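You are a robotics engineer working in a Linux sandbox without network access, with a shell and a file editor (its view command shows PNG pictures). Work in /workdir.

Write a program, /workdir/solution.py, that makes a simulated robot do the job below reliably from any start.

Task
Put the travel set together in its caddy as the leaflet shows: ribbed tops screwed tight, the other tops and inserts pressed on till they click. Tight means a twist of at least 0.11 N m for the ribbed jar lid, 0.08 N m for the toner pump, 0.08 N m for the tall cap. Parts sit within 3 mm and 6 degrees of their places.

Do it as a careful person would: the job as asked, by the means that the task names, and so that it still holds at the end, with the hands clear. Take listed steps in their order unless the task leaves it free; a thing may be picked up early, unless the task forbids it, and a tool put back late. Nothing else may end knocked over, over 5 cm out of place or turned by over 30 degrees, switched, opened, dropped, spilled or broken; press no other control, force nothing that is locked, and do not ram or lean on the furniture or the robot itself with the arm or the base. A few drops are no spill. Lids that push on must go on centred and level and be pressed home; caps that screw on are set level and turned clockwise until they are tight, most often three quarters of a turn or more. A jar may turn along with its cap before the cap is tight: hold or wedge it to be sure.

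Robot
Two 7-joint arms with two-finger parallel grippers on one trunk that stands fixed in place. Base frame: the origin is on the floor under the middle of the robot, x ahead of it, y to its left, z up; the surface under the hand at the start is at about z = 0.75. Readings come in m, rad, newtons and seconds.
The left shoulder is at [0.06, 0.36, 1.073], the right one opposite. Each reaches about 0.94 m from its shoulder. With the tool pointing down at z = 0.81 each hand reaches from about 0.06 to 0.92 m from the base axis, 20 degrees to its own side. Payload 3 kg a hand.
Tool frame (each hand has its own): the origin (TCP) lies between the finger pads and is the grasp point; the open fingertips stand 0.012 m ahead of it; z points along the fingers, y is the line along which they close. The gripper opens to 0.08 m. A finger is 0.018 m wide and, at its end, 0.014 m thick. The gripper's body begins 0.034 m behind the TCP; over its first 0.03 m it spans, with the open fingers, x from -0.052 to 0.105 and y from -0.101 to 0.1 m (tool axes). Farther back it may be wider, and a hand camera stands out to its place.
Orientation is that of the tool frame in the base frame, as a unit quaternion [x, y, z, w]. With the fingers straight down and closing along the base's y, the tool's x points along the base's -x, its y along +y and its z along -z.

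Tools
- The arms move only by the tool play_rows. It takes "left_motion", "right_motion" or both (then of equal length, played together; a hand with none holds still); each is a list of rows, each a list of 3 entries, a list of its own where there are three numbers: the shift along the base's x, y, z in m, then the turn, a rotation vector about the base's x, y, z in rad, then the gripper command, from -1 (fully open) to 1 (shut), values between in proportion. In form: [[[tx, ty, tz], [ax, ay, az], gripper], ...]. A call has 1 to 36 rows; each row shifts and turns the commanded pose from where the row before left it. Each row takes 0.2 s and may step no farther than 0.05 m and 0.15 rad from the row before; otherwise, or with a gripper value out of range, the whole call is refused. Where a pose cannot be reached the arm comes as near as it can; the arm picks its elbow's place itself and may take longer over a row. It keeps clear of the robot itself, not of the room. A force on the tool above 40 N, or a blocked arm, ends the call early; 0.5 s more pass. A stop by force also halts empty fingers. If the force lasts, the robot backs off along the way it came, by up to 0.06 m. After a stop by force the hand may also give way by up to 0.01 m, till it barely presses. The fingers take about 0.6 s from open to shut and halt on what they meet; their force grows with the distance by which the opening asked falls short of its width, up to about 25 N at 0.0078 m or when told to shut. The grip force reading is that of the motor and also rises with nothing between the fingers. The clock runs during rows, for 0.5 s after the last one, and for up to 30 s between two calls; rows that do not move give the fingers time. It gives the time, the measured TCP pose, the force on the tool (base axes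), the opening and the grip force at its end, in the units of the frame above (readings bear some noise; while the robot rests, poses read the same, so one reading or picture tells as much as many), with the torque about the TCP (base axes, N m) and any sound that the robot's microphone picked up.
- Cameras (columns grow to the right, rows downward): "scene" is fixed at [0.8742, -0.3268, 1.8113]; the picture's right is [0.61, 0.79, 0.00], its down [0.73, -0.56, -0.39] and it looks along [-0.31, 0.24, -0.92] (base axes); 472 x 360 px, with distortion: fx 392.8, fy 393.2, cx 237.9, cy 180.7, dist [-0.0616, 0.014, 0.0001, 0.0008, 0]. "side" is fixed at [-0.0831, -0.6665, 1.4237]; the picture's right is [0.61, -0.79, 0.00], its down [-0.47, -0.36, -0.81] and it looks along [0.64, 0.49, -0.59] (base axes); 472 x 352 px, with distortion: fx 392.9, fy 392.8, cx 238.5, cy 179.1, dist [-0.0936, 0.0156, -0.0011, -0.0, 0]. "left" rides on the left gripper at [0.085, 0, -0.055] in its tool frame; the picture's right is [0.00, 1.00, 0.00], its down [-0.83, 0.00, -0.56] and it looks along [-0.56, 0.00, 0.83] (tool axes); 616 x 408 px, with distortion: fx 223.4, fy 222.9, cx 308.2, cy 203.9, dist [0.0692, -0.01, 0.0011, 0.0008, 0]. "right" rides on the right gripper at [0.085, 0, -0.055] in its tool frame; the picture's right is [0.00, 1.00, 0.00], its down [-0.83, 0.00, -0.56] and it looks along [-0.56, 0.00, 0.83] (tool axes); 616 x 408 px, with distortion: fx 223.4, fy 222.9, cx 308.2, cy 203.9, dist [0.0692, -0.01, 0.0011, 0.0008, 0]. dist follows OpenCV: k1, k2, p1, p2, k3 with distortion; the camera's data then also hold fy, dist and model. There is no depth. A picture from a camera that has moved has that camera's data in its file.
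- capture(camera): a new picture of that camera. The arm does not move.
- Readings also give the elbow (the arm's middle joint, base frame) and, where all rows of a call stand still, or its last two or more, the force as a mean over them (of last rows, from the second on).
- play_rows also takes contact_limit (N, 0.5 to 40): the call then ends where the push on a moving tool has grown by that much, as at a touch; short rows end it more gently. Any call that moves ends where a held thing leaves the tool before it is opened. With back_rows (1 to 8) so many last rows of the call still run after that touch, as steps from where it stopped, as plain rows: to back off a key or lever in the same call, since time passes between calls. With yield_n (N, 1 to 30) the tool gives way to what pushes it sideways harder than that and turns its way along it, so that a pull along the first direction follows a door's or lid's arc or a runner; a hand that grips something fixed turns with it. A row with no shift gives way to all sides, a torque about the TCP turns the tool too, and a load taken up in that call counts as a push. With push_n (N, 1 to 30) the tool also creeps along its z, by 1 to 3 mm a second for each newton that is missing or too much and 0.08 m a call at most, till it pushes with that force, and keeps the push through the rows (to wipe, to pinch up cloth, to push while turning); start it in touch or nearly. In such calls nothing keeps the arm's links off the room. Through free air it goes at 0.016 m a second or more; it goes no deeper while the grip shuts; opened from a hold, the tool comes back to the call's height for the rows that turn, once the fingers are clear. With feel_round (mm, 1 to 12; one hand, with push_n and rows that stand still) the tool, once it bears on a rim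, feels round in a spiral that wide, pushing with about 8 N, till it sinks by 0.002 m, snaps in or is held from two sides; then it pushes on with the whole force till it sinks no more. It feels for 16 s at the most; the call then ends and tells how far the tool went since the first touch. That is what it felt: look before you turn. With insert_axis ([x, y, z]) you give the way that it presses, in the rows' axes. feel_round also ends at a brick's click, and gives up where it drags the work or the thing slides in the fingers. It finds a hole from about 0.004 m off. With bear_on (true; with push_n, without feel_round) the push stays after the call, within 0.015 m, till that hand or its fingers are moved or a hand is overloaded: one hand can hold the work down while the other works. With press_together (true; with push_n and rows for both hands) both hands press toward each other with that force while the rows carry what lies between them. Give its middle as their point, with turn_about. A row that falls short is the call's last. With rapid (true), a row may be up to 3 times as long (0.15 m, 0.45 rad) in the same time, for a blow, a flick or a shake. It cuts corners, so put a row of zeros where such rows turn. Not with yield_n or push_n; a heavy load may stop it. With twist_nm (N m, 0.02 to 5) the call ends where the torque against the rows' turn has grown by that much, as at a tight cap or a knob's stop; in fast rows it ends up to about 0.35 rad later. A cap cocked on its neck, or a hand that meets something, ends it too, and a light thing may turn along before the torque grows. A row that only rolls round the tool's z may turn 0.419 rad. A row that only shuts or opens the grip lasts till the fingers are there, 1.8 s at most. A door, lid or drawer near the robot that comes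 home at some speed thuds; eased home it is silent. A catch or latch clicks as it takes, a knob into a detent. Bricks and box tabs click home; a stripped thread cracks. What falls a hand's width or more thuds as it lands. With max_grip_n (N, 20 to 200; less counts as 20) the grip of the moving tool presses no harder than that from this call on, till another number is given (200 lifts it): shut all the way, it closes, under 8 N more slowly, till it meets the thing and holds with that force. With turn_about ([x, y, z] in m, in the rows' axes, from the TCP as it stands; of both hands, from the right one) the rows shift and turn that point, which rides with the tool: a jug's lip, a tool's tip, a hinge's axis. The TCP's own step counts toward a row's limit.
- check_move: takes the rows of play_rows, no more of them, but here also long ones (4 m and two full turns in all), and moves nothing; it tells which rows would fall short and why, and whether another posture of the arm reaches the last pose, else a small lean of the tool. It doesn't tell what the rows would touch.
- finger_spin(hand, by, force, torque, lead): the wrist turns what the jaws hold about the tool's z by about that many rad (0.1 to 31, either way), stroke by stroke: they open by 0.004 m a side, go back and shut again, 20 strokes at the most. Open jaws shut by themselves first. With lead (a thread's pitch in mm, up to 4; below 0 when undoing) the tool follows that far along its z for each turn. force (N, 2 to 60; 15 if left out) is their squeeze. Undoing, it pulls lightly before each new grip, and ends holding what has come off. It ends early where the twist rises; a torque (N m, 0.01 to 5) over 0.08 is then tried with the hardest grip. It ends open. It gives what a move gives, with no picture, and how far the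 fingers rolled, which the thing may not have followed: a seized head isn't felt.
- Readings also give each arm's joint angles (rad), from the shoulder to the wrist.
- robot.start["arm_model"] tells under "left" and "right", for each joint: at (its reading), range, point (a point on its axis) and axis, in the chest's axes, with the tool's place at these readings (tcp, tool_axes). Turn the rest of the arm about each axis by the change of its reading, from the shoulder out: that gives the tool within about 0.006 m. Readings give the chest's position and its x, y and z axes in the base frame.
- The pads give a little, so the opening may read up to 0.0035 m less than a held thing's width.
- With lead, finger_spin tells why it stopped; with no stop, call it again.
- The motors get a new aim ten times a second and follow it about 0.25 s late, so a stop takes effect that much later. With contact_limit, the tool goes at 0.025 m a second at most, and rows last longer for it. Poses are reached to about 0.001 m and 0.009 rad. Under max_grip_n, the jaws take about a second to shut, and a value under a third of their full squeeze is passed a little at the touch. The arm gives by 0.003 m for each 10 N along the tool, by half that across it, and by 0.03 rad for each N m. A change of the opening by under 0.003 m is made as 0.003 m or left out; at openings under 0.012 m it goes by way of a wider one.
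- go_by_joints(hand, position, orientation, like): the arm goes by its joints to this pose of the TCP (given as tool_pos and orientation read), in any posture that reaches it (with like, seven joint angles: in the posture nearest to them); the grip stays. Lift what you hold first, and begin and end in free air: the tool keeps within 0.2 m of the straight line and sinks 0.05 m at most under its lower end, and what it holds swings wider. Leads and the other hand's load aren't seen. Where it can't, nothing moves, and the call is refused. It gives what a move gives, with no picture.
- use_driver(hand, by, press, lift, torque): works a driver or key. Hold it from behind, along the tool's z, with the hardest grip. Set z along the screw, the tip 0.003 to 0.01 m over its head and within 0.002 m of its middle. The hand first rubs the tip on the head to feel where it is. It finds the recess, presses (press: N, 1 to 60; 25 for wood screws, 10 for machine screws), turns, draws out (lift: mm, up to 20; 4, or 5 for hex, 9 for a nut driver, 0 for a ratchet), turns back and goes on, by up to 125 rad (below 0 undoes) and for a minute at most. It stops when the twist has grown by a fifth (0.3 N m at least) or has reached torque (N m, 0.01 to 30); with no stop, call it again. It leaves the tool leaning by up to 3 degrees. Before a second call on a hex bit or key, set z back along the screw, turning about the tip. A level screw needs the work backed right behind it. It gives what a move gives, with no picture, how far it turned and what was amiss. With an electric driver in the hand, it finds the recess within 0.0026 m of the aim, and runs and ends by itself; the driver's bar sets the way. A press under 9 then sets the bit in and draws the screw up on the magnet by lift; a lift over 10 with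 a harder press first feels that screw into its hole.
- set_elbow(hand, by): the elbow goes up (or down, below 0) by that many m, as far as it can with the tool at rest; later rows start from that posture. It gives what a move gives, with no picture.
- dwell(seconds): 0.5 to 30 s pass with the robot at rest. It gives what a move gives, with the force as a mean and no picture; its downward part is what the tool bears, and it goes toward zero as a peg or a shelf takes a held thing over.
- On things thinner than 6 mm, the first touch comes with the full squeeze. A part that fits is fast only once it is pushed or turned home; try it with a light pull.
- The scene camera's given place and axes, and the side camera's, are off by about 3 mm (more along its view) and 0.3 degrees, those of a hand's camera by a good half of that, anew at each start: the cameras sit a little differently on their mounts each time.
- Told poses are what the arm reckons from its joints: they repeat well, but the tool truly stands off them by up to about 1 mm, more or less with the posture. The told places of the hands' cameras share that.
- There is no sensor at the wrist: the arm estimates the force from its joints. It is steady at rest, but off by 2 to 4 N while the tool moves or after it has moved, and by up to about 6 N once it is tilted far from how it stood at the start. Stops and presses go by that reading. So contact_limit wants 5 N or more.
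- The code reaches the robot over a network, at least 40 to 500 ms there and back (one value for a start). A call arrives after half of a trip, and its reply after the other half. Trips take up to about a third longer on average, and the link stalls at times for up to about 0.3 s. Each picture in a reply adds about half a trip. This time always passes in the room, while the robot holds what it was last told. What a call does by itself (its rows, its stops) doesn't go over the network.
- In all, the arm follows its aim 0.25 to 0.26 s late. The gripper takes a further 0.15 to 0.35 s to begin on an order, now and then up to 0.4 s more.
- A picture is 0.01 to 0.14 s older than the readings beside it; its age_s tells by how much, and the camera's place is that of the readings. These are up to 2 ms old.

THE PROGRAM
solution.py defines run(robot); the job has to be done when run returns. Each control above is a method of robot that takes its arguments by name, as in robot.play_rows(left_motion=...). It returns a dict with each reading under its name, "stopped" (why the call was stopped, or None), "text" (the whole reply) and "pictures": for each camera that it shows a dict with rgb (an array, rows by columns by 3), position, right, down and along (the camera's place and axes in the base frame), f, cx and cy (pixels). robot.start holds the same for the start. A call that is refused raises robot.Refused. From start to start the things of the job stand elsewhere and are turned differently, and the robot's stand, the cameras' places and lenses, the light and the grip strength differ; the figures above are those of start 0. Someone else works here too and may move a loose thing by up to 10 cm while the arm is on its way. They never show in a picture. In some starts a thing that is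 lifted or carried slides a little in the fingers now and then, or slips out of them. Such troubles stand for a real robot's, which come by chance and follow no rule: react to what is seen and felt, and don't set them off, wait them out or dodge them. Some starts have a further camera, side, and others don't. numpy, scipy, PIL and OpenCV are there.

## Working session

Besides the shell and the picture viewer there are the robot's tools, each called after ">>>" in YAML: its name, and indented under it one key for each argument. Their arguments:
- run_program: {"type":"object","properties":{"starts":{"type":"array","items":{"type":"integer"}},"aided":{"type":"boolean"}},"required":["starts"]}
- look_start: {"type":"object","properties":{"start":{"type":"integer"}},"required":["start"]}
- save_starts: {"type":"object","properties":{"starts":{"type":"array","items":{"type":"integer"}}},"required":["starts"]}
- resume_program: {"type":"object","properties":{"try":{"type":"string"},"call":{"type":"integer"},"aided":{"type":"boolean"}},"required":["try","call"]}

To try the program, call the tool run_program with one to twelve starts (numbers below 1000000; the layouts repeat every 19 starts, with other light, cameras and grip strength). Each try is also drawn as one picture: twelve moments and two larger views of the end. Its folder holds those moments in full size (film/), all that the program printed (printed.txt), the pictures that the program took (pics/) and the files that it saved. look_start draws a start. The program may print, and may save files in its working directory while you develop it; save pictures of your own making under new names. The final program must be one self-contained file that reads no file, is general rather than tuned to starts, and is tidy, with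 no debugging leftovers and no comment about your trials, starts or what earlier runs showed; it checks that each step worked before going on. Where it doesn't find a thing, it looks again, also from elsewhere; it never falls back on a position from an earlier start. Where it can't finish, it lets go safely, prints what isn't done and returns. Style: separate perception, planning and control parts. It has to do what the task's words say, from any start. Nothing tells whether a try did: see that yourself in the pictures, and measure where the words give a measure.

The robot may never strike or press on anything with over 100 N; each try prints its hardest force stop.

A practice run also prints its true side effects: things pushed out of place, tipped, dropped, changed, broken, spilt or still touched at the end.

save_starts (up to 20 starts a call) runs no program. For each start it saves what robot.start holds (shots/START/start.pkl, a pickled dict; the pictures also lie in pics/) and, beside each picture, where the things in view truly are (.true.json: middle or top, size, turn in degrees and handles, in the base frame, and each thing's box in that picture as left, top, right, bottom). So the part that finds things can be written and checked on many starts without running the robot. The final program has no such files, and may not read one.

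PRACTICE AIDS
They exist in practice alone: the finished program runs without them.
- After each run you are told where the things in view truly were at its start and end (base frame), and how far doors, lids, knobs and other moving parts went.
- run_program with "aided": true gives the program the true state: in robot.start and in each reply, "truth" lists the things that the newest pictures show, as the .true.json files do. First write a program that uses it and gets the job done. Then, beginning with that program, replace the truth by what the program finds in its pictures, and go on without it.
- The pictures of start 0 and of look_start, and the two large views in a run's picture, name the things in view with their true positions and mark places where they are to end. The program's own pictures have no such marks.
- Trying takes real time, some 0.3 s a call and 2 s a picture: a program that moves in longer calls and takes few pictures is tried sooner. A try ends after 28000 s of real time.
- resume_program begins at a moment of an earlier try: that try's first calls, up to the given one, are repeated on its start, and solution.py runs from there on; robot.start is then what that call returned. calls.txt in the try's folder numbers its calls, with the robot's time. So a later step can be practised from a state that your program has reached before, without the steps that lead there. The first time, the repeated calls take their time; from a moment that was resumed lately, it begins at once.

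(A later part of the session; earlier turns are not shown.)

View /workdir/tmp/a.png

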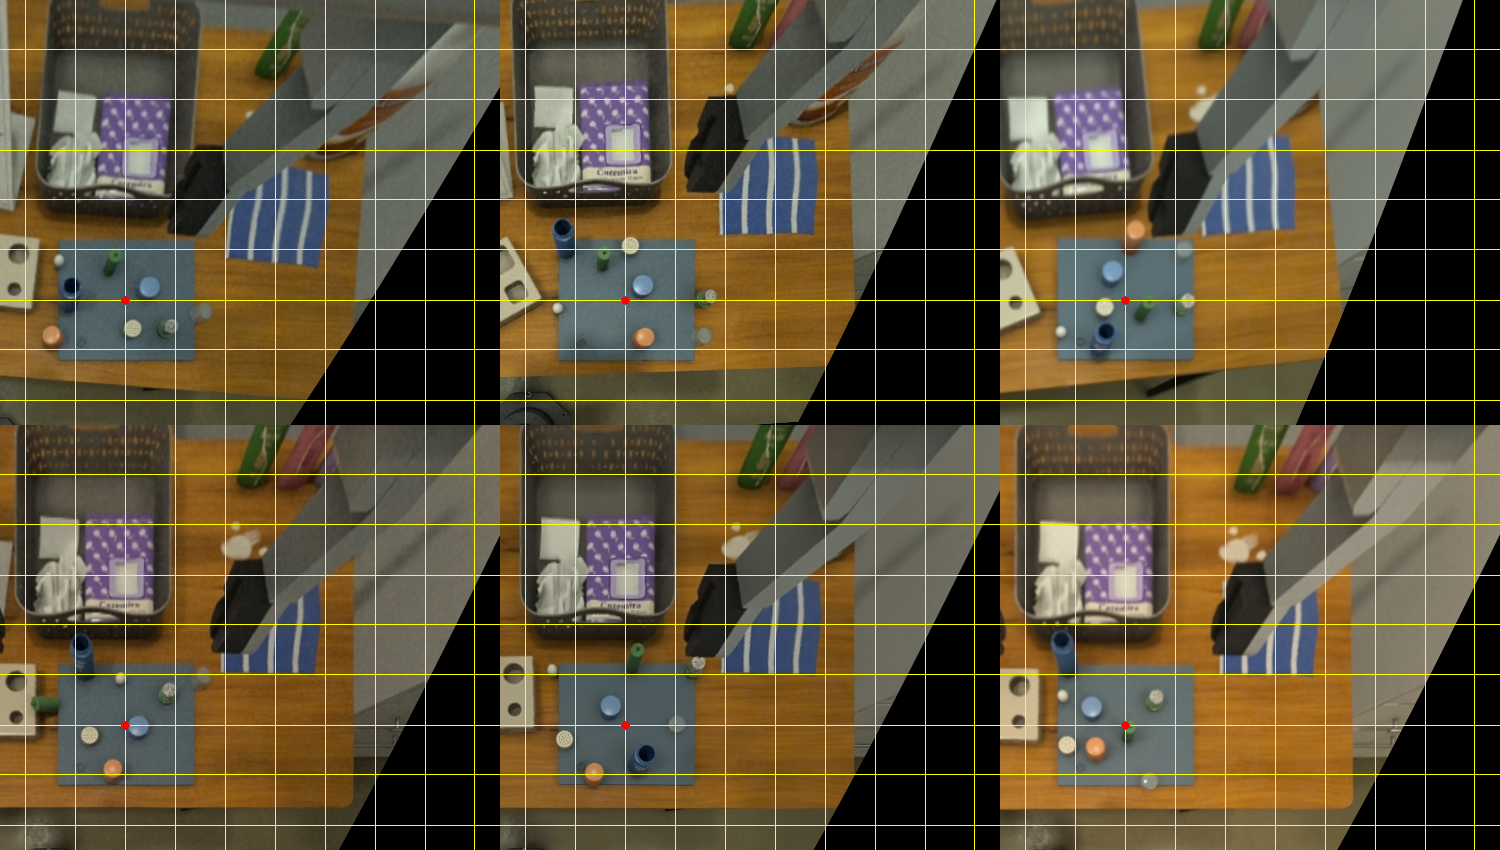

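```bash
cd /workdir && sed -n 1,50p src/c3_search.py && cat src/b4_colours.py
```

```text
MAT_COLOUR = np.array([88.0, 102.0, 105.0])
STRAY = 0.05


def colour_gain(views):
    """The factors that bring a camera's colours to those of the table of materials, judged by the mat."""
    colours = np.vstack([cv2.blur(view.rgb, (3, 3))[20:260:4, ::4].reshape(-1, 3) for view in views]).astype(float)
    r, g, b = np.log(colours + 4).T
    wood = np.median(g[(r - g > 0.25) & (g - b > 0.6)])
    mat = (b - r > 0.03) & (b - r < 0.5) & (g - r > 0.03) & (np.abs(b - g) < 0.2) & (np.abs(g - wood) < 0.35)
    return (MAT_COLOUR / np.median(colours[mat], 0)).astype(np.float32)


def likeness(tones, material):
    """The density of the material's tones at each pixel's tone."""
    total = 0
    for cloud in np.array(MATERIALS[material]) / 100:
        (a, b, c), spread = cloud[6:], cloud[3:6]
        whiten = np.linalg.inv(np.linalg.cholesky(np.array([[1, a, b], [a, 1, c], [b, c, 1]]) * np.outer(spread, spread)))
        squares = cv2.transform(tones, np.c_[whiten, -whiten @ cloud[:3]]) ** 2
        fall = 1 + cv2.transform(squares, np.full((1, 3), 0.2))
        total = total + np.float32(0.07 * np.linalg.det(whiten) / len(MATERIALS[material])) / (fall * fall) ** 2
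    return total


def raster(area, cell, border=0.0):
    """A grid of places that covers a convex polygon and a border round it, and which of them lie in the polygon."""
    low, high = area.min(0) - border, area.max(0) + border
    grid = np.dstack(np.meshgrid(*map(np.arange, low, high, [cell, cell]), indexing="ij"))
    corners = np.round((area - low) / cell).astype(np.int32)[:, ::-1]
    return grid, cv2.fillConvexPoly(np.zeros(grid.shape[:2], np.uint8), corners, 1) > 0


def around(point, reach, bounds=None):
    """A rectangle round a point, as far as it is within the bounds (a convex polygon)."""
    area = np.asarray(point)[:2] + np.array([[-1, -1], [1, -1], [1, 1], [-1, 1]]) * reach
    if bounds is not None:
        size, common = cv2.intersectConvexConvex(area.astype(np.float32), bounds.astype(np.float32))
        return common[:, 0].astype(float) if size > 0 else area
    return area


def by_rays(view, test):
    """A test of the camera's rays, made on a coarse grid and spread over the whole picture."""
    rows, columns = view.rgb.shape[:2]
    grid = np.dstack(np.meshgrid(np.arange(4, columns, 8), np.arange(4, rows, 8)))
    passed = test(view.rays(grid)).reshape(grid.shape[:2]).astype(np.float32)
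    return cv2.resize(passed, (columns, rows), interpolation=cv2.INTER_NEAREST)


# The look of each material as one or two clouds of tones (redness, blueness, brightness), all in hundredths:
# their middle, their spreads, and the correlations red-blue, red-bright and blue-bright.
MATERIALS = {
    "bristle": [(1, -11, 500, 3, 3, 23, 24, 33, 45)],
    "cream": [(9, -27, 431, 7, 8, 24, -88, -22, 35), (5, -20, 513, 2, 3, 19, -39, -24, 37)],
    "frost": [(2, -12, 492, 5, 6, 13, -88, -35, 37), (-6, -5, 496, 2, 2, 14, -17, 19, -1)],
    "green": [(-31, -42, 392, 8, 11, 23, -45, 29, -2), (-26, -38, 460, 10, 11, 23, 92, 55, 54)],
    "grey": [(16, -26, 417, 7, 12, 39, -89, -60, 53), (-3, -3, 444, 3, 3, 40, -40, 31, -2)],
    "haze": [(6, -16, 480, 6, 8, 19, -92, -56, 55), (-8, -3, 463, 3, 3, 12, -66, 20, -12)],
    "maroon": [(61, 4, 423, 15, 4, 45, 47, -74, -36)],
    "mat": [(-14, 3, 463, 2, 2, 19, -11, -5, 11)],
    "navy": [(-34, 27, 403, 10, 7, 37, -87, 58, -58)],
    "orange": [(90, -85, 326, 10, 16, 24, 52, -75, -62), (58, -56, 426, 8, 12, 30, -85, -37, 21)],
    "paper": [(11, -25, 464, 10, 9, 22, -17, 3, -9), (4, -12, 511, 2, 2, 17, -34, -21, 36)],
    "peach": [(38, -44, 426, 6, 8, 25, -89, 36, -27), (35, -44, 492, 5, 7, 20, -82, -55, 46)],
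    "pink": [(37, -2, 430, 5, 4, 23, -61, 47, -15), (31, -1, 511, 6, 2, 17, 21, -37, -1)],
    "sky": [(-21, 16, 491, 3, 3, 31, -65, 49, -35)],
    "teal": [(-65, -4, 404, 18, 4, 38, -38, 42, 3)],
    "wares": [(2, -12, 487, 3, 4, 50, -46, -57, 50), (13, 23, 497, 7, 16, 26, 95, -63, -62)],
    "wax": [(7, -26, 519, 4, 7, 23, -78, -57, 68)],
    "white": [(1, -10, 462, 4, 4, 23, -70, 26, -26), (1, -9, 519, 2, 3, 21, -34, 3, 19)],
    "wicker": [(16, -25, 384, 5, 9, 38, -68, -78, 65)],
    "wood": [(37, -93, 411, 3, 14, 31, -65, -3, 14), (37, -90, 449, 3, 13, 16, -56, -26, 17)],
    "yellow": [(19, -94, 415, 5, 21, 23, -82, -2, 1), (16, -86, 490, 3, 23, 19, -73, -49, 42)],
}
```

```bash
cd /workdir; wc -l src/*.py; cat src/c6_observer.py
```

```text
   125 src/a_geometry.py
   194 src/b1_shapes.py
    72 src/b2_parts.py
    14 src/b3_gripper.py
    27 src/b4_colours.py
    83 src/b5_job.py
   103 src/c1_camera.py
   130 src/c2_fit.py
   181 src/c3_search.py
   175 src/c4_find.py
   167 src/c5_scene.py
   176 src/c6_observer.py
   121 src/d1_kinematics.py
   559 src/d2_planner.py
   185 src/e1_arm.py
   561 src/e2_assembler.py
  2873 total
class Observer:
    """Keeps the scene up to date from the pictures of the hands' cameras."""

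    CLOSE = (9, 7, 5, 3, 2, 2)

    def __init__(self, scene):
        self.scene, self.random = scene, np.random.default_rng(0)

    def evidence(self, views, ignore=()):
        evidence = Evidence(views, self.scene.table)
        for shape, T in self.scene.things(ignore):
            evidence.explain(shape, T)
        return evidence

    def find_fixtures(self, views):
        """Finds the table, the two mats, what stands behind them and the caddy between them; tells if all were seen."""
        scene, askew = self.scene, [-0.2, 0, 0.2]
        scene.table = find_table(views)
        evidence = Evidence(views, scene.table, ("wood",))
        fits = {name: find_standing(SHAPES[name], evidence, around([0.5, side], np.array([0.35, 0.3])), askew, self.random)
                for name, side in (("left mat", 0.3), ("right mat", -0.4))}
        middle = (fits["left mat"].pose[:2, 3] + fits["right mat"].pose[:2, 3]) / 2
        evidence = Evidence(views, scene.table)
        for name, area, yaws, lean in (("basket", around(middle + [0.325, -0.25], np.array([0.125, 0.25])), askew, 0),
                                       ("leaflet", around(middle + [0.275, 0.2], np.array([0.125, 0.3])), askew, LEAFLET_LEAN),
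                                       ("caddy", around(middle, 0.2), CADDY_YAWS, 0)):
            fits[name] = find_standing(SHAPES[name], evidence, area, yaws, self.random, lean)
            evidence.explain(SHAPES[name], fits[name].pose)
        fits["pump stand"] = fit_pose(SHAPES["pump stand"], fits["left mat"].pose @ STAND_ON_MAT, views,
                                      stiffness([3 * MM, 3 * MM, MM], 0.002))
        if scene.placed:
            del fits["caddy"]
        scene.poses.update({name: fit.pose for name, fit in fits.items()})
        scene.bare = bare_ground(views, scene.table, scene.mats)
        return all(fit.worth > 0.6 for name, fit in fits.items() if name not in ("basket", "pump stand"))

    def find_caddy(self, views):
        """Finds the caddy after it has been moved, and tells whether it was seen."""
        names = ("caddy", *self.scene.placed)
        area = around(self.scene.poses["caddy"][:3, 3], 0.15)
        fit = find_standing(SHAPES["caddy"], self.evidence(views, names), area, CADDY_YAWS, self.random)
        turned_round = self.scene.placed and fit.pose[:3, 0] @ self.scene.poses["caddy"][:3, 0] < 0
        if fit.worth > 0.6:
            self.scene.carry(names, fit.pose @ pose(turn(np.pi * UP)) if turned_round else fit.pose)
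        return fit.worth > 0.6

    def find_part(self, name, evidence, centre, reach):
        """The best fit for a loose part round a point: on the table, or else on top of the caddy."""
        scene = self.scene
        others = scene.things((name,))
        top = apply(scene.poses["caddy"], np.c_[around([0, 0], np.array([0.105, 0.068])), np.zeros(4)])
        fits = [find_loose(name, evidence, around(centre, reach, scene.table), LOW, others, scene.slabs, self.random)]
        if fits[0].worth < CONVINCING and floor_under(centre, scene.slabs, reach) > HIGH[0]:
            fits.append(find_loose(name, evidence, around(centre, reach, top[:, :2]), HIGH, others, scene.slabs, self.random))
        return max(fits, key=lambda fit: fit.worth)

    def find_parts(self, names, views, centre, reach):
        """Looks for loose parts round a point. Those that are not seen for sure count as missing."""
        scene, evidence = self.scene, self.evidence(views, names)
        for name in names:
            scene.lose(name, scene.poses[name][:3, 3] if name in scene.poses else scene.missing.get(name, centre))
        for name in sorted(names, key=LOOSE_ORDER.index):
            fit = self.find_part(name, evidence, centre, reach)
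            if fit.worth > CREDIBLE:
                scene.put(name, fit.pose)
                evidence.explain(SHAPES[name], fit.pose)

    def confirm(self, name, views):
        """Measures a loose part closely, and tells whether the newest picture still shows it."""
        scene, shape = self.scene, SHAPES[name]
        evidence, others, before = self.evidence(views, (name,)), scene.things((name,)), scene.poses[name]
        heart = apply(before, shape.heart)
        fit = judged(evidence, shape, evidence.votes(shape), fit_loose(shape, before, views, others, scene.slabs, self.CLOSE))
        if fit.worth < PLAIN:
            afresh = self.find_part(name, evidence, heart, 0.03)
            fit = afresh if afresh.worth > fit.worth + 0.15 else fit
        covered = coverage(self.evidence(views[-1:], (name,)), shape, fit.pose)
        unmoved = apart(shape, fit.pose, before) < 3 * MM and fit.support + 0.5 * covered > 0.55
        if covered < -0.3 or not (unmoved or fit.worth > CREDIBLE):
            scene.lose(name, heart)
            return False
        reversed_cap = shape.bore and fit.pose[:3, 2] @ before[:3, 2] < -0.7
        scene.put(name, aligned(shape, flipped(shape, fit.pose) if reversed_cap else fit.pose, before))
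        if shape.bore and not shape.clear and not lies(fit.pose):
            self.orient(name, views)
        return True

    def orient(self, name, views):
        """Turns the pose of a cap end for end if its top looks more open than its foot."""
        shape, T = SHAPES[name], self.scene.poses[name]
        foot, top = (openness(shape, T, views, self.scene.things((name,)), end) for end in (0, 1))
        self.scene.put(name, flipped(shape, T) if top > foot else T)
        self.scene.oriented.add(name)

    def check_neighbours(self, views, but=None):
        """Notes the loose parts near the camera as missing if their places are seen to be empty."""
        evidence = self.evidence(views[-1:])
        for name in set(self.scene.loose) - {but}:
            heart = apply(self.scene.poses[name], SHAPES[name].heart)
            if np.linalg.norm(heart - views[-1].eye) < 0.3 and coverage(evidence, SHAPES[name], self.scene.poses[name]) < -0.7:
                self.scene.lose(name, heart)

    def follow(self, names, shape, prior, views, others, play):
        """Measures an upright thing that is about so near its prior pose, and moves those that ride on it along.

        Tells whether it was seen."""
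        tie = stiffness([play, play, 0.7 * MM], [0.001, 0.001, 0.1])
        fits = [fit_pose(shape, prior, views, tie, others, reaches) for reaches in (self.CLOSE, self.CLOSE[3:])]
        fit = max(fits, key=lambda fit: fit.support - 0.05 * apart(shape, fit.pose, prior) / play)
        seen = fit.support > 0.33 and fit.points > 20 and apart(shape, fit.pose, prior) < 4 * play
        if seen:
            self.scene.carry(names, fit.pose)
        return seen

    def follow_fixture(self, name, riders, floor, views):
        T = upright(self.scene.poses[name])
        return self.follow((name, *riders), SHAPES[name], raised(T, floor - T[2, 3]), views, self.scene.things((name,)), 3 * MM)

    def follow_caddy(self, views):
        return self.follow_fixture("caddy", self.scene.placed, TABLE, views)

    def follow_socket(self, name, kind, views):
        """Measures where the socket of a part is now, and tells whether it was seen."""
        scene, stack = self.scene, self.scene.stack(name)
        if kind == "stand":
            return self.follow_fixture("pump stand", (), MAT, views)
        caddy_seen = self.follow_caddy(views)
        if not (stack and caddy_seen):
            return caddy_seen
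        prior = pose(upright(scene.poses[stack[0]])[:3, :3], scene.seat(stack[0])[:3, 3])
        scene.carry(stack, prior)
        return self.follow(stack, stacked(stack), prior, views, scene.things(stack), 1.2 * MM)

    def grip_seen(self, name, held, view):
        """The pose of a held part in the tool frame. It may have slid down, swung about the line between the pads,
        or sit cocked between them."""
        shape, close_up, bare = SHAPES[name], view.from_tool(), copy.copy(view)
        bare.load = None
        evidence = self.evidence([bare])
        votes, down = evidence.votes(shape), -view.tool[2, :3] * [1, 0, 1]

        def rated(T, cocking=0.003, swinging=0.003):
            tie = stiffness([2 * MM, 0.2 * MM, 3 * MM], [cocking, swinging, 0.003])
            fit = fit_pose(shape, T, [close_up], tie, (), (12, *self.CLOSE), pivot=inverse(T)[:3, 3] + PAD_MIDDLE * T[2, :3])
            unlikely, fit.pose = 0.4 * turn_between(fit.pose, held), view.tool @ fit.pose
            judged(evidence, shape, votes, fit).worth -= unlikely
            return fit

        slid = [rated(shifted(held, slide * MM * down)) for slide in range(5, 26, 5)]
        swung = [rated(pose(turn([0, angle * DEG, 0]), slide * MM * down) @ held, swinging=0.15)
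                 for angle in range(-75, 76, 15) for slide in (0, 7, 16)]
        cocked = [rated(shifted(turned_about(held, [side * DEG, angle * DEG, 0], PAD_MIDDLE * UP), slide * MM * down), 0.1, 0.15)
                  for side, angle, slide in [*itertools.product((-15, 15), range(-45, 46, 15), [0]),
                                             *itertools.product((-7, 7), [0], (0, 7, 16))]]
        best = rated(held)
        for fits, margin in [(slid, 0.17), (swung, 0.17), (cocked, 0.3)][:1 if name == "roller ball" else 3]:
            other = max(fits, key=lambda fit: fit.worth)
            distinct = apart(shape, other.pose, best.pose) > 4 * MM or turn_between(other.pose, best.pose) > 8 * DEG
            if other.worth > best.worth + (margin if distinct else 0.45):
                best = other
        seen = inverse(view.tool) @ best.pose
        return seen if best.support > 0.3 and apart(shape, seen, held) > 2 * MM else held

    def measure_seated(self, name, views):
        """Measures a part that has been put on its seat. If it is not seen there, it counts as missing."""
        scene, shape = self.scene, SHAPES[name]
        scene.put(name, scene.seat(name))
        self.follow_socket(name, "seat", views)
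        seat = scene.seat(name)
        fit = fit_pose(shape, seat, views, stiffness(2 * MM, [0.05, 0.05, 0.1]), scene.things((name,)), self.CLOSE)
        if fit.support + 0.3 * coverage(self.evidence(views, carriers(name)), shape, fit.pose) > 0.4:
            scene.put(name, fit.pose)
        else:
            scene.lose(name, seat[:3, 3])
```

```bash
cd /workdir; cat src/c3_search.py src/c4_find.py
```

```text
MAT_COLOUR = np.array([88.0, 102.0, 105.0])
STRAY = 0.05


def colour_gain(views):
    """The factors that bring a camera's colours to those of the table of materials, judged by the mat."""
    colours = np.vstack([cv2.blur(view.rgb, (3, 3))[20:260:4, ::4].reshape(-1, 3) for view in views]).astype(float)
    r, g, b = np.log(colours + 4).T
    wood = np.median(g[(r - g > 0.25) & (g - b > 0.6)])
    mat = (b - r > 0.03) & (b - r < 0.5) & (g - r > 0.03) & (np.abs(b - g) < 0.2) & (np.abs(g - wood) < 0.35)
    return (MAT_COLOUR / np.median(colours[mat], 0)).astype(np.float32)


def likeness(tones, material):
    """The density of the material's tones at each pixel's tone."""
    total = 0
    for cloud in np.array(MATERIALS[material]) / 100:
        (a, b, c), spread = cloud[6:], cloud[3:6]
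        whiten = np.linalg.inv(np.linalg.cholesky(np.array([[1, a, b], [a, 1, c], [b, c, 1]]) * np.outer(spread, spread)))
        squares = cv2.transform(tones, np.c_[whiten, -whiten @ cloud[:3]]) ** 2
        fall = 1 + cv2.transform(squares, np.full((1, 3), 0.2))
        total = total + np.float32(0.07 * np.linalg.det(whiten) / len(MATERIALS[material])) / (fall * fall) ** 2
    return total


def raster(area, cell, border=0.0):
    """A grid of places that covers a convex polygon and a border round it, and which of them lie in the polygon."""
    low, high = area.min(0) - border, area.max(0) + border
    grid = np.dstack(np.meshgrid(*map(np.arange, low, high, [cell, cell]), indexing="ij"))
    corners = np.round((area - low) / cell).astype(np.int32)[:, ::-1]
    return grid, cv2.fillConvexPoly(np.zeros(grid.shape[:2], np.uint8), corners, 1) > 0


def around(point, reach, bounds=None):
    """A rectangle round a point, as far as it is within the bounds (a convex polygon)."""
    area = np.asarray(point)[:2] + np.array([[-1, -1], [1, -1], [1, 1], [-1, 1]]) * reach
    if bounds is not None:
        size, common = cv2.intersectConvexConvex(area.astype(np.float32), bounds.astype(np.float32))
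        return common[:, 0].astype(float) if size > 0 else area
    return area


def by_rays(view, test):
    """A test of the camera's rays, made on a coarse grid and spread over the whole picture."""
    rows, columns = view.rgb.shape[:2]
    grid = np.dstack(np.meshgrid(np.arange(4, columns, 8), np.arange(4, rows, 8)))
    passed = test(view.rays(grid)).reshape(grid.shape[:2]).astype(np.float32)
    return cv2.resize(passed, (columns, rows), interpolation=cv2.INTER_NEAREST)


def view_depth(view):
    """How far each pixel sees: not at all on the gripper and at the picture's border, else far."""
    depth = 9 * by_rays(view, lambda rays: ~behind_fingers(view, view.eye + rays))
    depth[:4] = depth[-1] = depth[:, 0] = depth[:, -1] = 0
    return depth


def looks_onto(view, table):
    """1 for the pixels whose rays meet the table top, else 0."""
    sides = np.roll(table, -1, 0) - table

    def test(rays):
        offsets = (view.eye + rays * (TABLE - view.eye[2]) / np.minimum(rays[:, 2:], -1e-3))[:, None, :2] - table
        turns = sides[:, 0] * offsets[..., 1] - sides[:, 1] * offsets[..., 0]
        return (turns > 0).all(1) | (turns < 0).all(1)
    return by_rays(view, test)


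def find_table(views):
    """The outline of the wooden table top, as far as the pictures show it."""
    grid, _ = raster(around([0.55, 0], np.array([0.6, 0.9])), 6 * MM)
    places, total = np.dstack([grid, np.full(grid.shape[:2], TABLE)]), 0
    for view in views:
        seen = in_sight(view, places.reshape(-1, 3)).reshape(grid.shape[:2])
        total = total + seen * np.where(likeness(sample(view.tones, view.project(places)), "wood") > 10 * STRAY, 1, -0.3)
    wood = cv2.morphologyEx((total > 0).astype(np.uint8), cv2.MORPH_OPEN, np.ones((5, 5)))
    return cv2.approxPolyDP(cv2.convexHull(grid[wood > 0].astype(np.float32)), 4 * MM, True)[:, 0].astype(float)


class Evidence:
    """What some pictures say about where a thing is, beyond what the table and the known things explain."""

    def __init__(self, views, table, ground=("wood", "mat")):
        self.views = views
        self.ground = [STRAY + sum(likeness(view.tones, material) for material in ground) for view in views]
        self.depth = [view_depth(view) for view in views]
        self.unclaimed = [looks_onto(view, table).astype(np.float32) for view in views]

    def explain(self, shape, T):
        """Takes a known thing into account: it claims the pixels that look like it and hides what is behind it."""
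        cloud = apply(T, shape.cloud)
        for view, ground, depth, unclaimed in zip(self.views, self.ground, self.depth, self.unclaimed):
            ahead = (cloud - view.eye) @ view.camera[:3, 2] > 10 * MM
            if ahead.sum() < 3:
                continue
            outline = cv2.convexHull(np.round(view.project(cloud[ahead])).astype(np.int32))
            inside = cv2.dilate(cv2.fillConvexPoly(np.zeros(depth.shape, np.uint8), outline, 1), np.ones((3, 3))) > 0
            if inside.any():
                own = sum(likeness(view.tones[inside][None], material)[0] for material, _ in shape.paint)
                unclaimed[inside] *= 3 * own < ground[inside]
                away = np.linalg.norm(apply(T, shape.heart) - view.eye) + max(0.0, 2 * (shape.reach - 50 * MM))
                depth[inside] = np.minimum(depth[inside], away + 0.5 * shape.half_width)

    def votes(self, shape):
        """For each view and material of the shape: from -1 (ground) to 1 (that material) for each pixel.

        Stray colours say nothing against a mat, since things stand on it."""
        found = [np.array([likeness(view.tones, material) for material, _ in shape.paint]) for view in self.views]
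        if shape is SHAPES["mat"]:
            found = [own + STRAY for own in found]
        return [np.minimum((own - ground) / (own + ground), unclaimed)
                for own, ground, unclaimed in zip(found, self.ground, self.unclaimed)]

    def lookup(self, k, points):
        """The pixels of points in view k, whether they are in sight, and the unit vectors to its eye."""
        view, depth = self.views[k], self.depth[k]
        pixels = (view.project(points) + 0.5).astype(np.int32)
        u, v = np.clip(pixels[..., 0], 0, depth.shape[1] - 1), np.clip(pixels[..., 1], 0, depth.shape[0] - 1)
        sight = view.eye - points
        away = np.sqrt(np.einsum("...i,...i", sight, sight))
        return u, v, away < depth[v, u], sight / away[..., None]

    def score(self, shape, votes, R, hearts, swell=1.0):
        """For poses given by axes and hearts: the votes summed over the outline's area, and that area in sight.

        Both are means over the views, in units of the shape's mean outline area."""
        points, normals, areas, coats = shape.sparse_skin
        turns = R.transpose(0, 2, 1)
        points, normals = hearts[:, None] + swell * (points - shape.heart) @ turns, normals @ turns
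        total, seen = 0, 0
        for k, vote in enumerate(votes):
            u, v, visible, sight = self.lookup(k, points)
            weights = np.maximum(np.einsum("npi,npi->np", normals, sight), 0) * visible * areas
            total, seen = total + (weights * vote[coats, v, u]).sum(1), seen + weights.sum(1)
        scale = 4 * swell ** 2 / areas.sum() / len(votes)
        return total * scale, seen * scale

    def spots(self, shape, votes, area, heights, count):
        """How strongly and where the shape's colours gather within the area (a convex polygon), the best first."""
        cell = max(4 * MM, shape.half_width / 12)
        grid, within = raster(area, cell, 2 * shape.half_width)
        size = 2 * int(0.7 * shape.half_width / cell) + 1
        best = np.full(grid.shape[:2], -1.0)
        for height in heights:
            total, seen = 0, 0
            for k, vote in enumerate(votes):
                u, v, visible, _ = self.lookup(k, np.dstack([grid, np.full(grid.shape[:2], height)]))
                total, seen = total + vote[:, v, u].max(0) * visible, seen + visible
            mean = total / (seen + 0.25 * len(votes))
            best = np.maximum(best, cv2.blur(mean, (size, size)) - np.maximum(cv2.blur(mean, (3 * size, 3 * size)) + 0.2, 0))
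        found, best = [], np.where(within, best, -2)
        while not found or (len(found) < count and best.max() > max(found[0][0] - 0.7, -0.4)):
            peak = np.unravel_index(best.argmax(), best.shape)
            found.append((best[peak], grid[peak]))
            best[np.linalg.norm(grid - grid[peak], axis=2) < 1.5 * shape.half_width] = -2
        return found


def resting_heights(shape, R):
    """How high the shape's heart is above its lowest point, for each of the axes R."""
    return -(R[:, 2] @ (shape.cloud - shape.heart).T).min(1)


def climb(evidence, shape, votes, R, places, floors, tumbling, random):
    """Improves poses by trial and error, keeping ever fewer of them. Each rests on a floor between those two heights."""
    places = np.c_[places, np.full(len(places), np.mean(floors))]
    twists = [0.25, 0.25, 0.35] if tumbling else [0, 0, 0.15]
    stages = (60, 6, 1.0), (16, 12, 1.0), (10, 14, 0.7), (6, 16, 0.5), (5, 20, 0.3), (4, 20, 0.2), (4, 20, 0.1)
    for keep, trials, reach in stages:
        n = min(keep, len(R))
        noise = random.normal(size=(n, trials, 6)) * reach * (np.arange(trials) > 0)[:, None]
        R = turn((noise[..., 3:] * twists).reshape(-1, 3)) @ np.repeat(R[:n], trials, 0)
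        places = (places[:n, None] + noise[..., :3] * [0.3 * shape.half_width, 0.3 * shape.half_width, 4 * MM]).reshape(-1, 3)
        places[:, 2] = np.clip(places[:, 2], *floors)
        scores = evidence.score(shape, votes, R, places + np.outer(resting_heights(shape, R), UP))[0].reshape(n, trials)
        chosen = (np.arange(n) * trials + scores.argmax(1))[np.argsort(-scores.max(1))]
        R, places = R[chosen], places[chosen]
    hearts = places + np.outer(resting_heights(shape, R), UP)
    return [pose(axes, heart - axes @ shape.heart) for axes, heart in zip(R, hearts)]


LOOSE_ORDER = (*UNITS, "square jar", "toner bottle", "jar lid", "talc shaker", "roller bottle", "tall cap", "talc cap",
               "cream refill", "brush handle", "brush head", "lip balm", "toner pump", "sifter", "balm cap", "pump button",
               "roller ball", "ball holder", "wide cover", "narrow cover")
CREDIBLE, CONVINCING, PLAIN = 1.1, 1.4, 2.0
LOW, HIGH = (TABLE, MAT), (TABLE + 20 * MM, TABLE + 23 * MM)  # floors: the table or a mat, and the top of the caddy
CADDY_YAWS = np.arange(8) * np.pi / 8
LEAFLET_LEAN = 31 * DEG
STAND_ON_MAT = pose(None, [88 * MM, 101 * MM, 6 * MM])
PUMP_IN_STAND = pose(None, [0, 0, 3.5 * MM])


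def tilt_of(T):
    return angle_between(T[:3, 2], UP)


def lies(T):
    return abs(T[2, 2]) < 0.7


def upright(T, pivot=np.zeros(3)):
    return turned_about(T, swing(T[:3, 2], UP), apply(T, pivot))


def flipped(shape, T):
    return turned_about(T, np.pi * T[:3, 0], apply(T, shape.heart))


def aligned(shape, T, like):
    """The pose turned about the shape's own axis to be as like the other as its symmetry allows."""
    R = T[:3, :3].T @ like[:3, :3]
    angle = np.arctan2(R[1, 0] - R[0, 1], R[0, 0] + R[1, 1])
    return T @ pose(turn((angle - shape.square * wrapped(angle, np.pi / 2)) * UP))


def apart(shape, A, B):
    """How far the shape's two ends are from each other's places at two poses."""
    ends = [np.zeros(3), 2 * shape.middle]
    return float(np.linalg.norm(apply(A, ends) - apply(B, ends), axis=1).max())


def attitudes(shape):
    """A spread of the ways in which a loose part may lean, lie or stand on its head."""
    slender = shape.height > 4 * shape.half_width
    tilts = [(15, 4), (60, 6), (90, 20 if slender else 10), (180, shape.height < 3 * shape.half_width)]
    spins = [0, 45 * DEG] if shape.square else [0]
    return [turn(way * UP) @ turn([0, tilt * DEG, 0]) @ turn(spin * UP) for tilt, count in tilts
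            for way in np.arange(count) * 2 * np.pi / max(count, 1) for spin in spins[:2 if tilt < 30 else 1]]


def floor_under(points, slabs, margin=0.0):
    """The height of the table under each point, or of one of the flat things on it, taken larger by the margin."""
    floor = np.full(np.shape(points)[:-1], TABLE)
    for shape, T in slabs:
        (slab, *wells), local = shape.lathes, apply(inverse(T), points)[..., :2]
        top = np.where((np.abs(local) < slab.core + slab.radius + margin).all(-1), shape.height, 0)
        for well in wells:
            from_core = np.linalg.norm(np.maximum(np.abs(local - well.centre) - well.core, 0), axis=-1)
            top[from_core < well.profile[-1, 0] - margin] = WELL_FLOOR
        floor = np.maximum(floor, TABLE + top)
    return floor


def unrest(shape, T, slabs):
    """How far a pose would have a thing sink into what it rests on, or float above it."""
    cloud = apply(T, shape.cloud)
    sunk = (floor_under(cloud, slabs, -4 * MM) - cloud[:, 2]).max()
    afloat = (cloud[:, 2] - floor_under(cloud, slabs, 4 * MM)).min()
    return max(sunk - 2 * MM, afloat - 2 * MM, 0.0)


def coverage(evidence, shape, T):
    """From 1 where the pictures show the shape's colours at that pose to -1 where they show ground; 0 if it is hidden."""
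    (total,), (seen,) = evidence.score(shape, evidence.votes(shape), T[None, :3, :3], apply(T, shape.heart)[None])
    return float(total / max(seen, 0.5))


def judged(evidence, shape, votes, fit):
    """Adds what a fit is worth: by its edges, and by how well the colours fill its outline and stop there."""
    R, heart = fit.pose[None, :3, :3], apply(fit.pose, shape.heart)[None]
    (total,), (seen,) = evidence.score(shape, votes, R, heart)
    (wide_total,), (wide_seen,) = evidence.score(shape, votes, R, heart, 1.5)
    beyond = (wide_total - total) / max(wide_seen - seen, 0.1)
    fill = float(total / max(seen, 0.1) - max(beyond + 0.2, 0))
    fit.worth = fill * min(seen, 1.3) ** 0.5 + 1.5 * fit.support
    return fit


def candidates(evidence, shape, votes, spots, floors, axes, tumbling, random):
    """The few distinct poses near the spots that cover the shape's colours best."""
    places, axes = map(np.array, zip(*itertools.product(spots, axes)))
    found = []
    for T in climb(evidence, shape, votes, axes, places, floors, tumbling, random):
        marks = apply(T, [np.zeros(3), 2 * shape.middle, [shape.radius * shape.square, 0, 0]])
        if all(np.abs(marks - other).max() > 0.25 * shape.half_width for _, other in found):
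            found.append((T, marks))
    return [T for T, _ in found[:4]]


def find_standing(shape, evidence, area, yaws, random, lean=0.0):
    """Finds a large thing that stands on the table at about one of the yaws."""
    votes = evidence.votes(shape)
    axes = [turn(yaw * UP) @ turn([0, lean, 0]) for yaw in yaws]
    spots = [spot for _, spot in evidence.spots(shape, votes, area, [TABLE + shape.heart[2] * np.cos(lean)], 3)]
    spots += [spots[0] + 0.3 * shape.half_width * level(way * np.pi / 2)[:2] for way in range(4)]
    poses = [raised(T, TABLE - T[2, 3]) for T in candidates(evidence, shape, votes, spots, LOW, axes, False, random)]
    if shape is SHAPES["caddy"]:
        poses += [T @ pose(turn(np.pi * UP)) for T in poses]
    tie = stiffness([10 * MM, 10 * MM, 0.5 * MM], [0.001, 0.001, 0.1])
    fits = [judged(evidence, shape, votes, fit_pose(shape, T, evidence.views, tie, (), (14, 10, 7, 5, 3, 2))) for T in poses]
    return max(fits, key=lambda fit: fit.worth, default=None)


def settled(shape, T, slabs, within=5 * MM):
    """The nearest pose in which a shape stands or lies flat; if that is so near the floor under it, then right on it."""
    up, heart = T[2, :3], apply(T, shape.heart)
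    side = level(heading(up) - shape.square * wrapped(heading(up), np.pi / 2))
    T = turned_about(T, swing(T[:3, :3] @ max(UP, -UP, side, key=lambda way: way @ up), UP), heart)
    rise = floor_under(heart, slabs) + resting_heights(shape, T[None, :3, :3])[0] - heart[2]
    return raised(T, rise * (abs(rise) < within))


def fit_loose(shape, T, views, others, slabs, reaches=(5, 4, 3, 3, 2, 2)):
    """Fits a loose part. One that all but stands or lies flat is taken to do so, unless a mat's edge may tilt it."""
    fit = fit_pose(shape, T, views, stiffness(4 * MM, 0.2), others, reaches, pivot=shape.heart)
    flat = settled(shape, fit.pose, slabs)
    if turn_between(flat, fit.pose) < 14 * DEG:
        tie, cloud = stiffness([3 * MM, 3 * MM, 0.5 * MM], [0.002, 0.002, 0.1]), apply(flat, shape.sparse_cloud)
        flat_fit = fit_pose(shape, flat, views, tie, others, (3, 2, 2), pivot=shape.heart)
        even = floor_under(cloud, slabs, 2 * MM).max() == floor_under(cloud, slabs, -2 * MM).min()
        if flat_fit.support > fit.support - (0.12 if even or turn_between(flat, fit.pose) < 5 * DEG else 0.02):
            return flat_fit
    return fit


def openness(shape, T, views, others, end):
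    """How open a cap looks at its foot (0) or its top (1): above 0 if open, below if shut, 0 if out of sight.

    The wall of a bore is darker than its rim, whereas its floor may shine."""
    ring, found = np.array([level(angle * DEG) for angle in range(0, 360, 15)]), []
    radii = (shape.bore + shape.radius) / 2, shape.bore - 0.8 * MM
    rim, lip = (apply(T, ring * radius + end * shape.height * UP) for radius in radii)
    for view in views:
        if (2 * end - 1) * unit(view.eye - apply(T, shape.middle)) @ T[:3, 2] > 0.35 and in_sight(view, rim, others).mean() > 0.9:
            darkening = sample(view.tones, view.project(rim)) - sample(view.tones, view.project(lip))
            found.append(np.quantile(darkening[:, 2], 0.75) - 0.22)
    return float(np.mean(found)) if found else 0.0


def find_loose(name, evidence, area, floors, others, slabs, random):
    """Finds a part that stands, leans or lies within the area, on a floor between those two heights."""
    shape = SHAPES[name]
    votes = evidence.votes(shape)

    def rated(T):
        fit = judged(evidence, shape, votes, fit_loose(shape, T, evidence.views, others, slabs))
        fit.worth -= unrest(shape, fit.pose, slabs) / (10 * MM) + 0.2 * (tilt_of(fit.pose) > 105 * DEG)
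        return fit

    spins = [turn(spin * DEG * UP) for spin in ([0, 30, 60] if shape.square else [0])]
    fits, heights = [], floors[0] + np.array([shape.heart[2], shape.half_width])
    for rank, (strength, spot) in enumerate(evidence.spots(shape, votes, area, heights, 12)):
        best = max([fit.worth for fit in fits], default=0)
        if best > CONVINCING and (rank > 2 or strength < 0.1):
            break
        here = [rated(T) for T in candidates(evidence, shape, votes, [spot], floors, spins, False, random)[:2]]
        if max(fit.worth for fit in here) < PLAIN:
            here += [rated(T) for T in candidates(evidence, shape, votes, [spot], floors, attitudes(shape), True, random)[:3]]
        fits += here
    best = max(fits, key=lambda fit: fit.worth)
    if tilt_of(best.pose) < 45 * DEG:
        return best
    other = rated(flipped(shape, best.pose))
    return other if other.worth > best.worth or shape.clear and not lies(best.pose) else best
```

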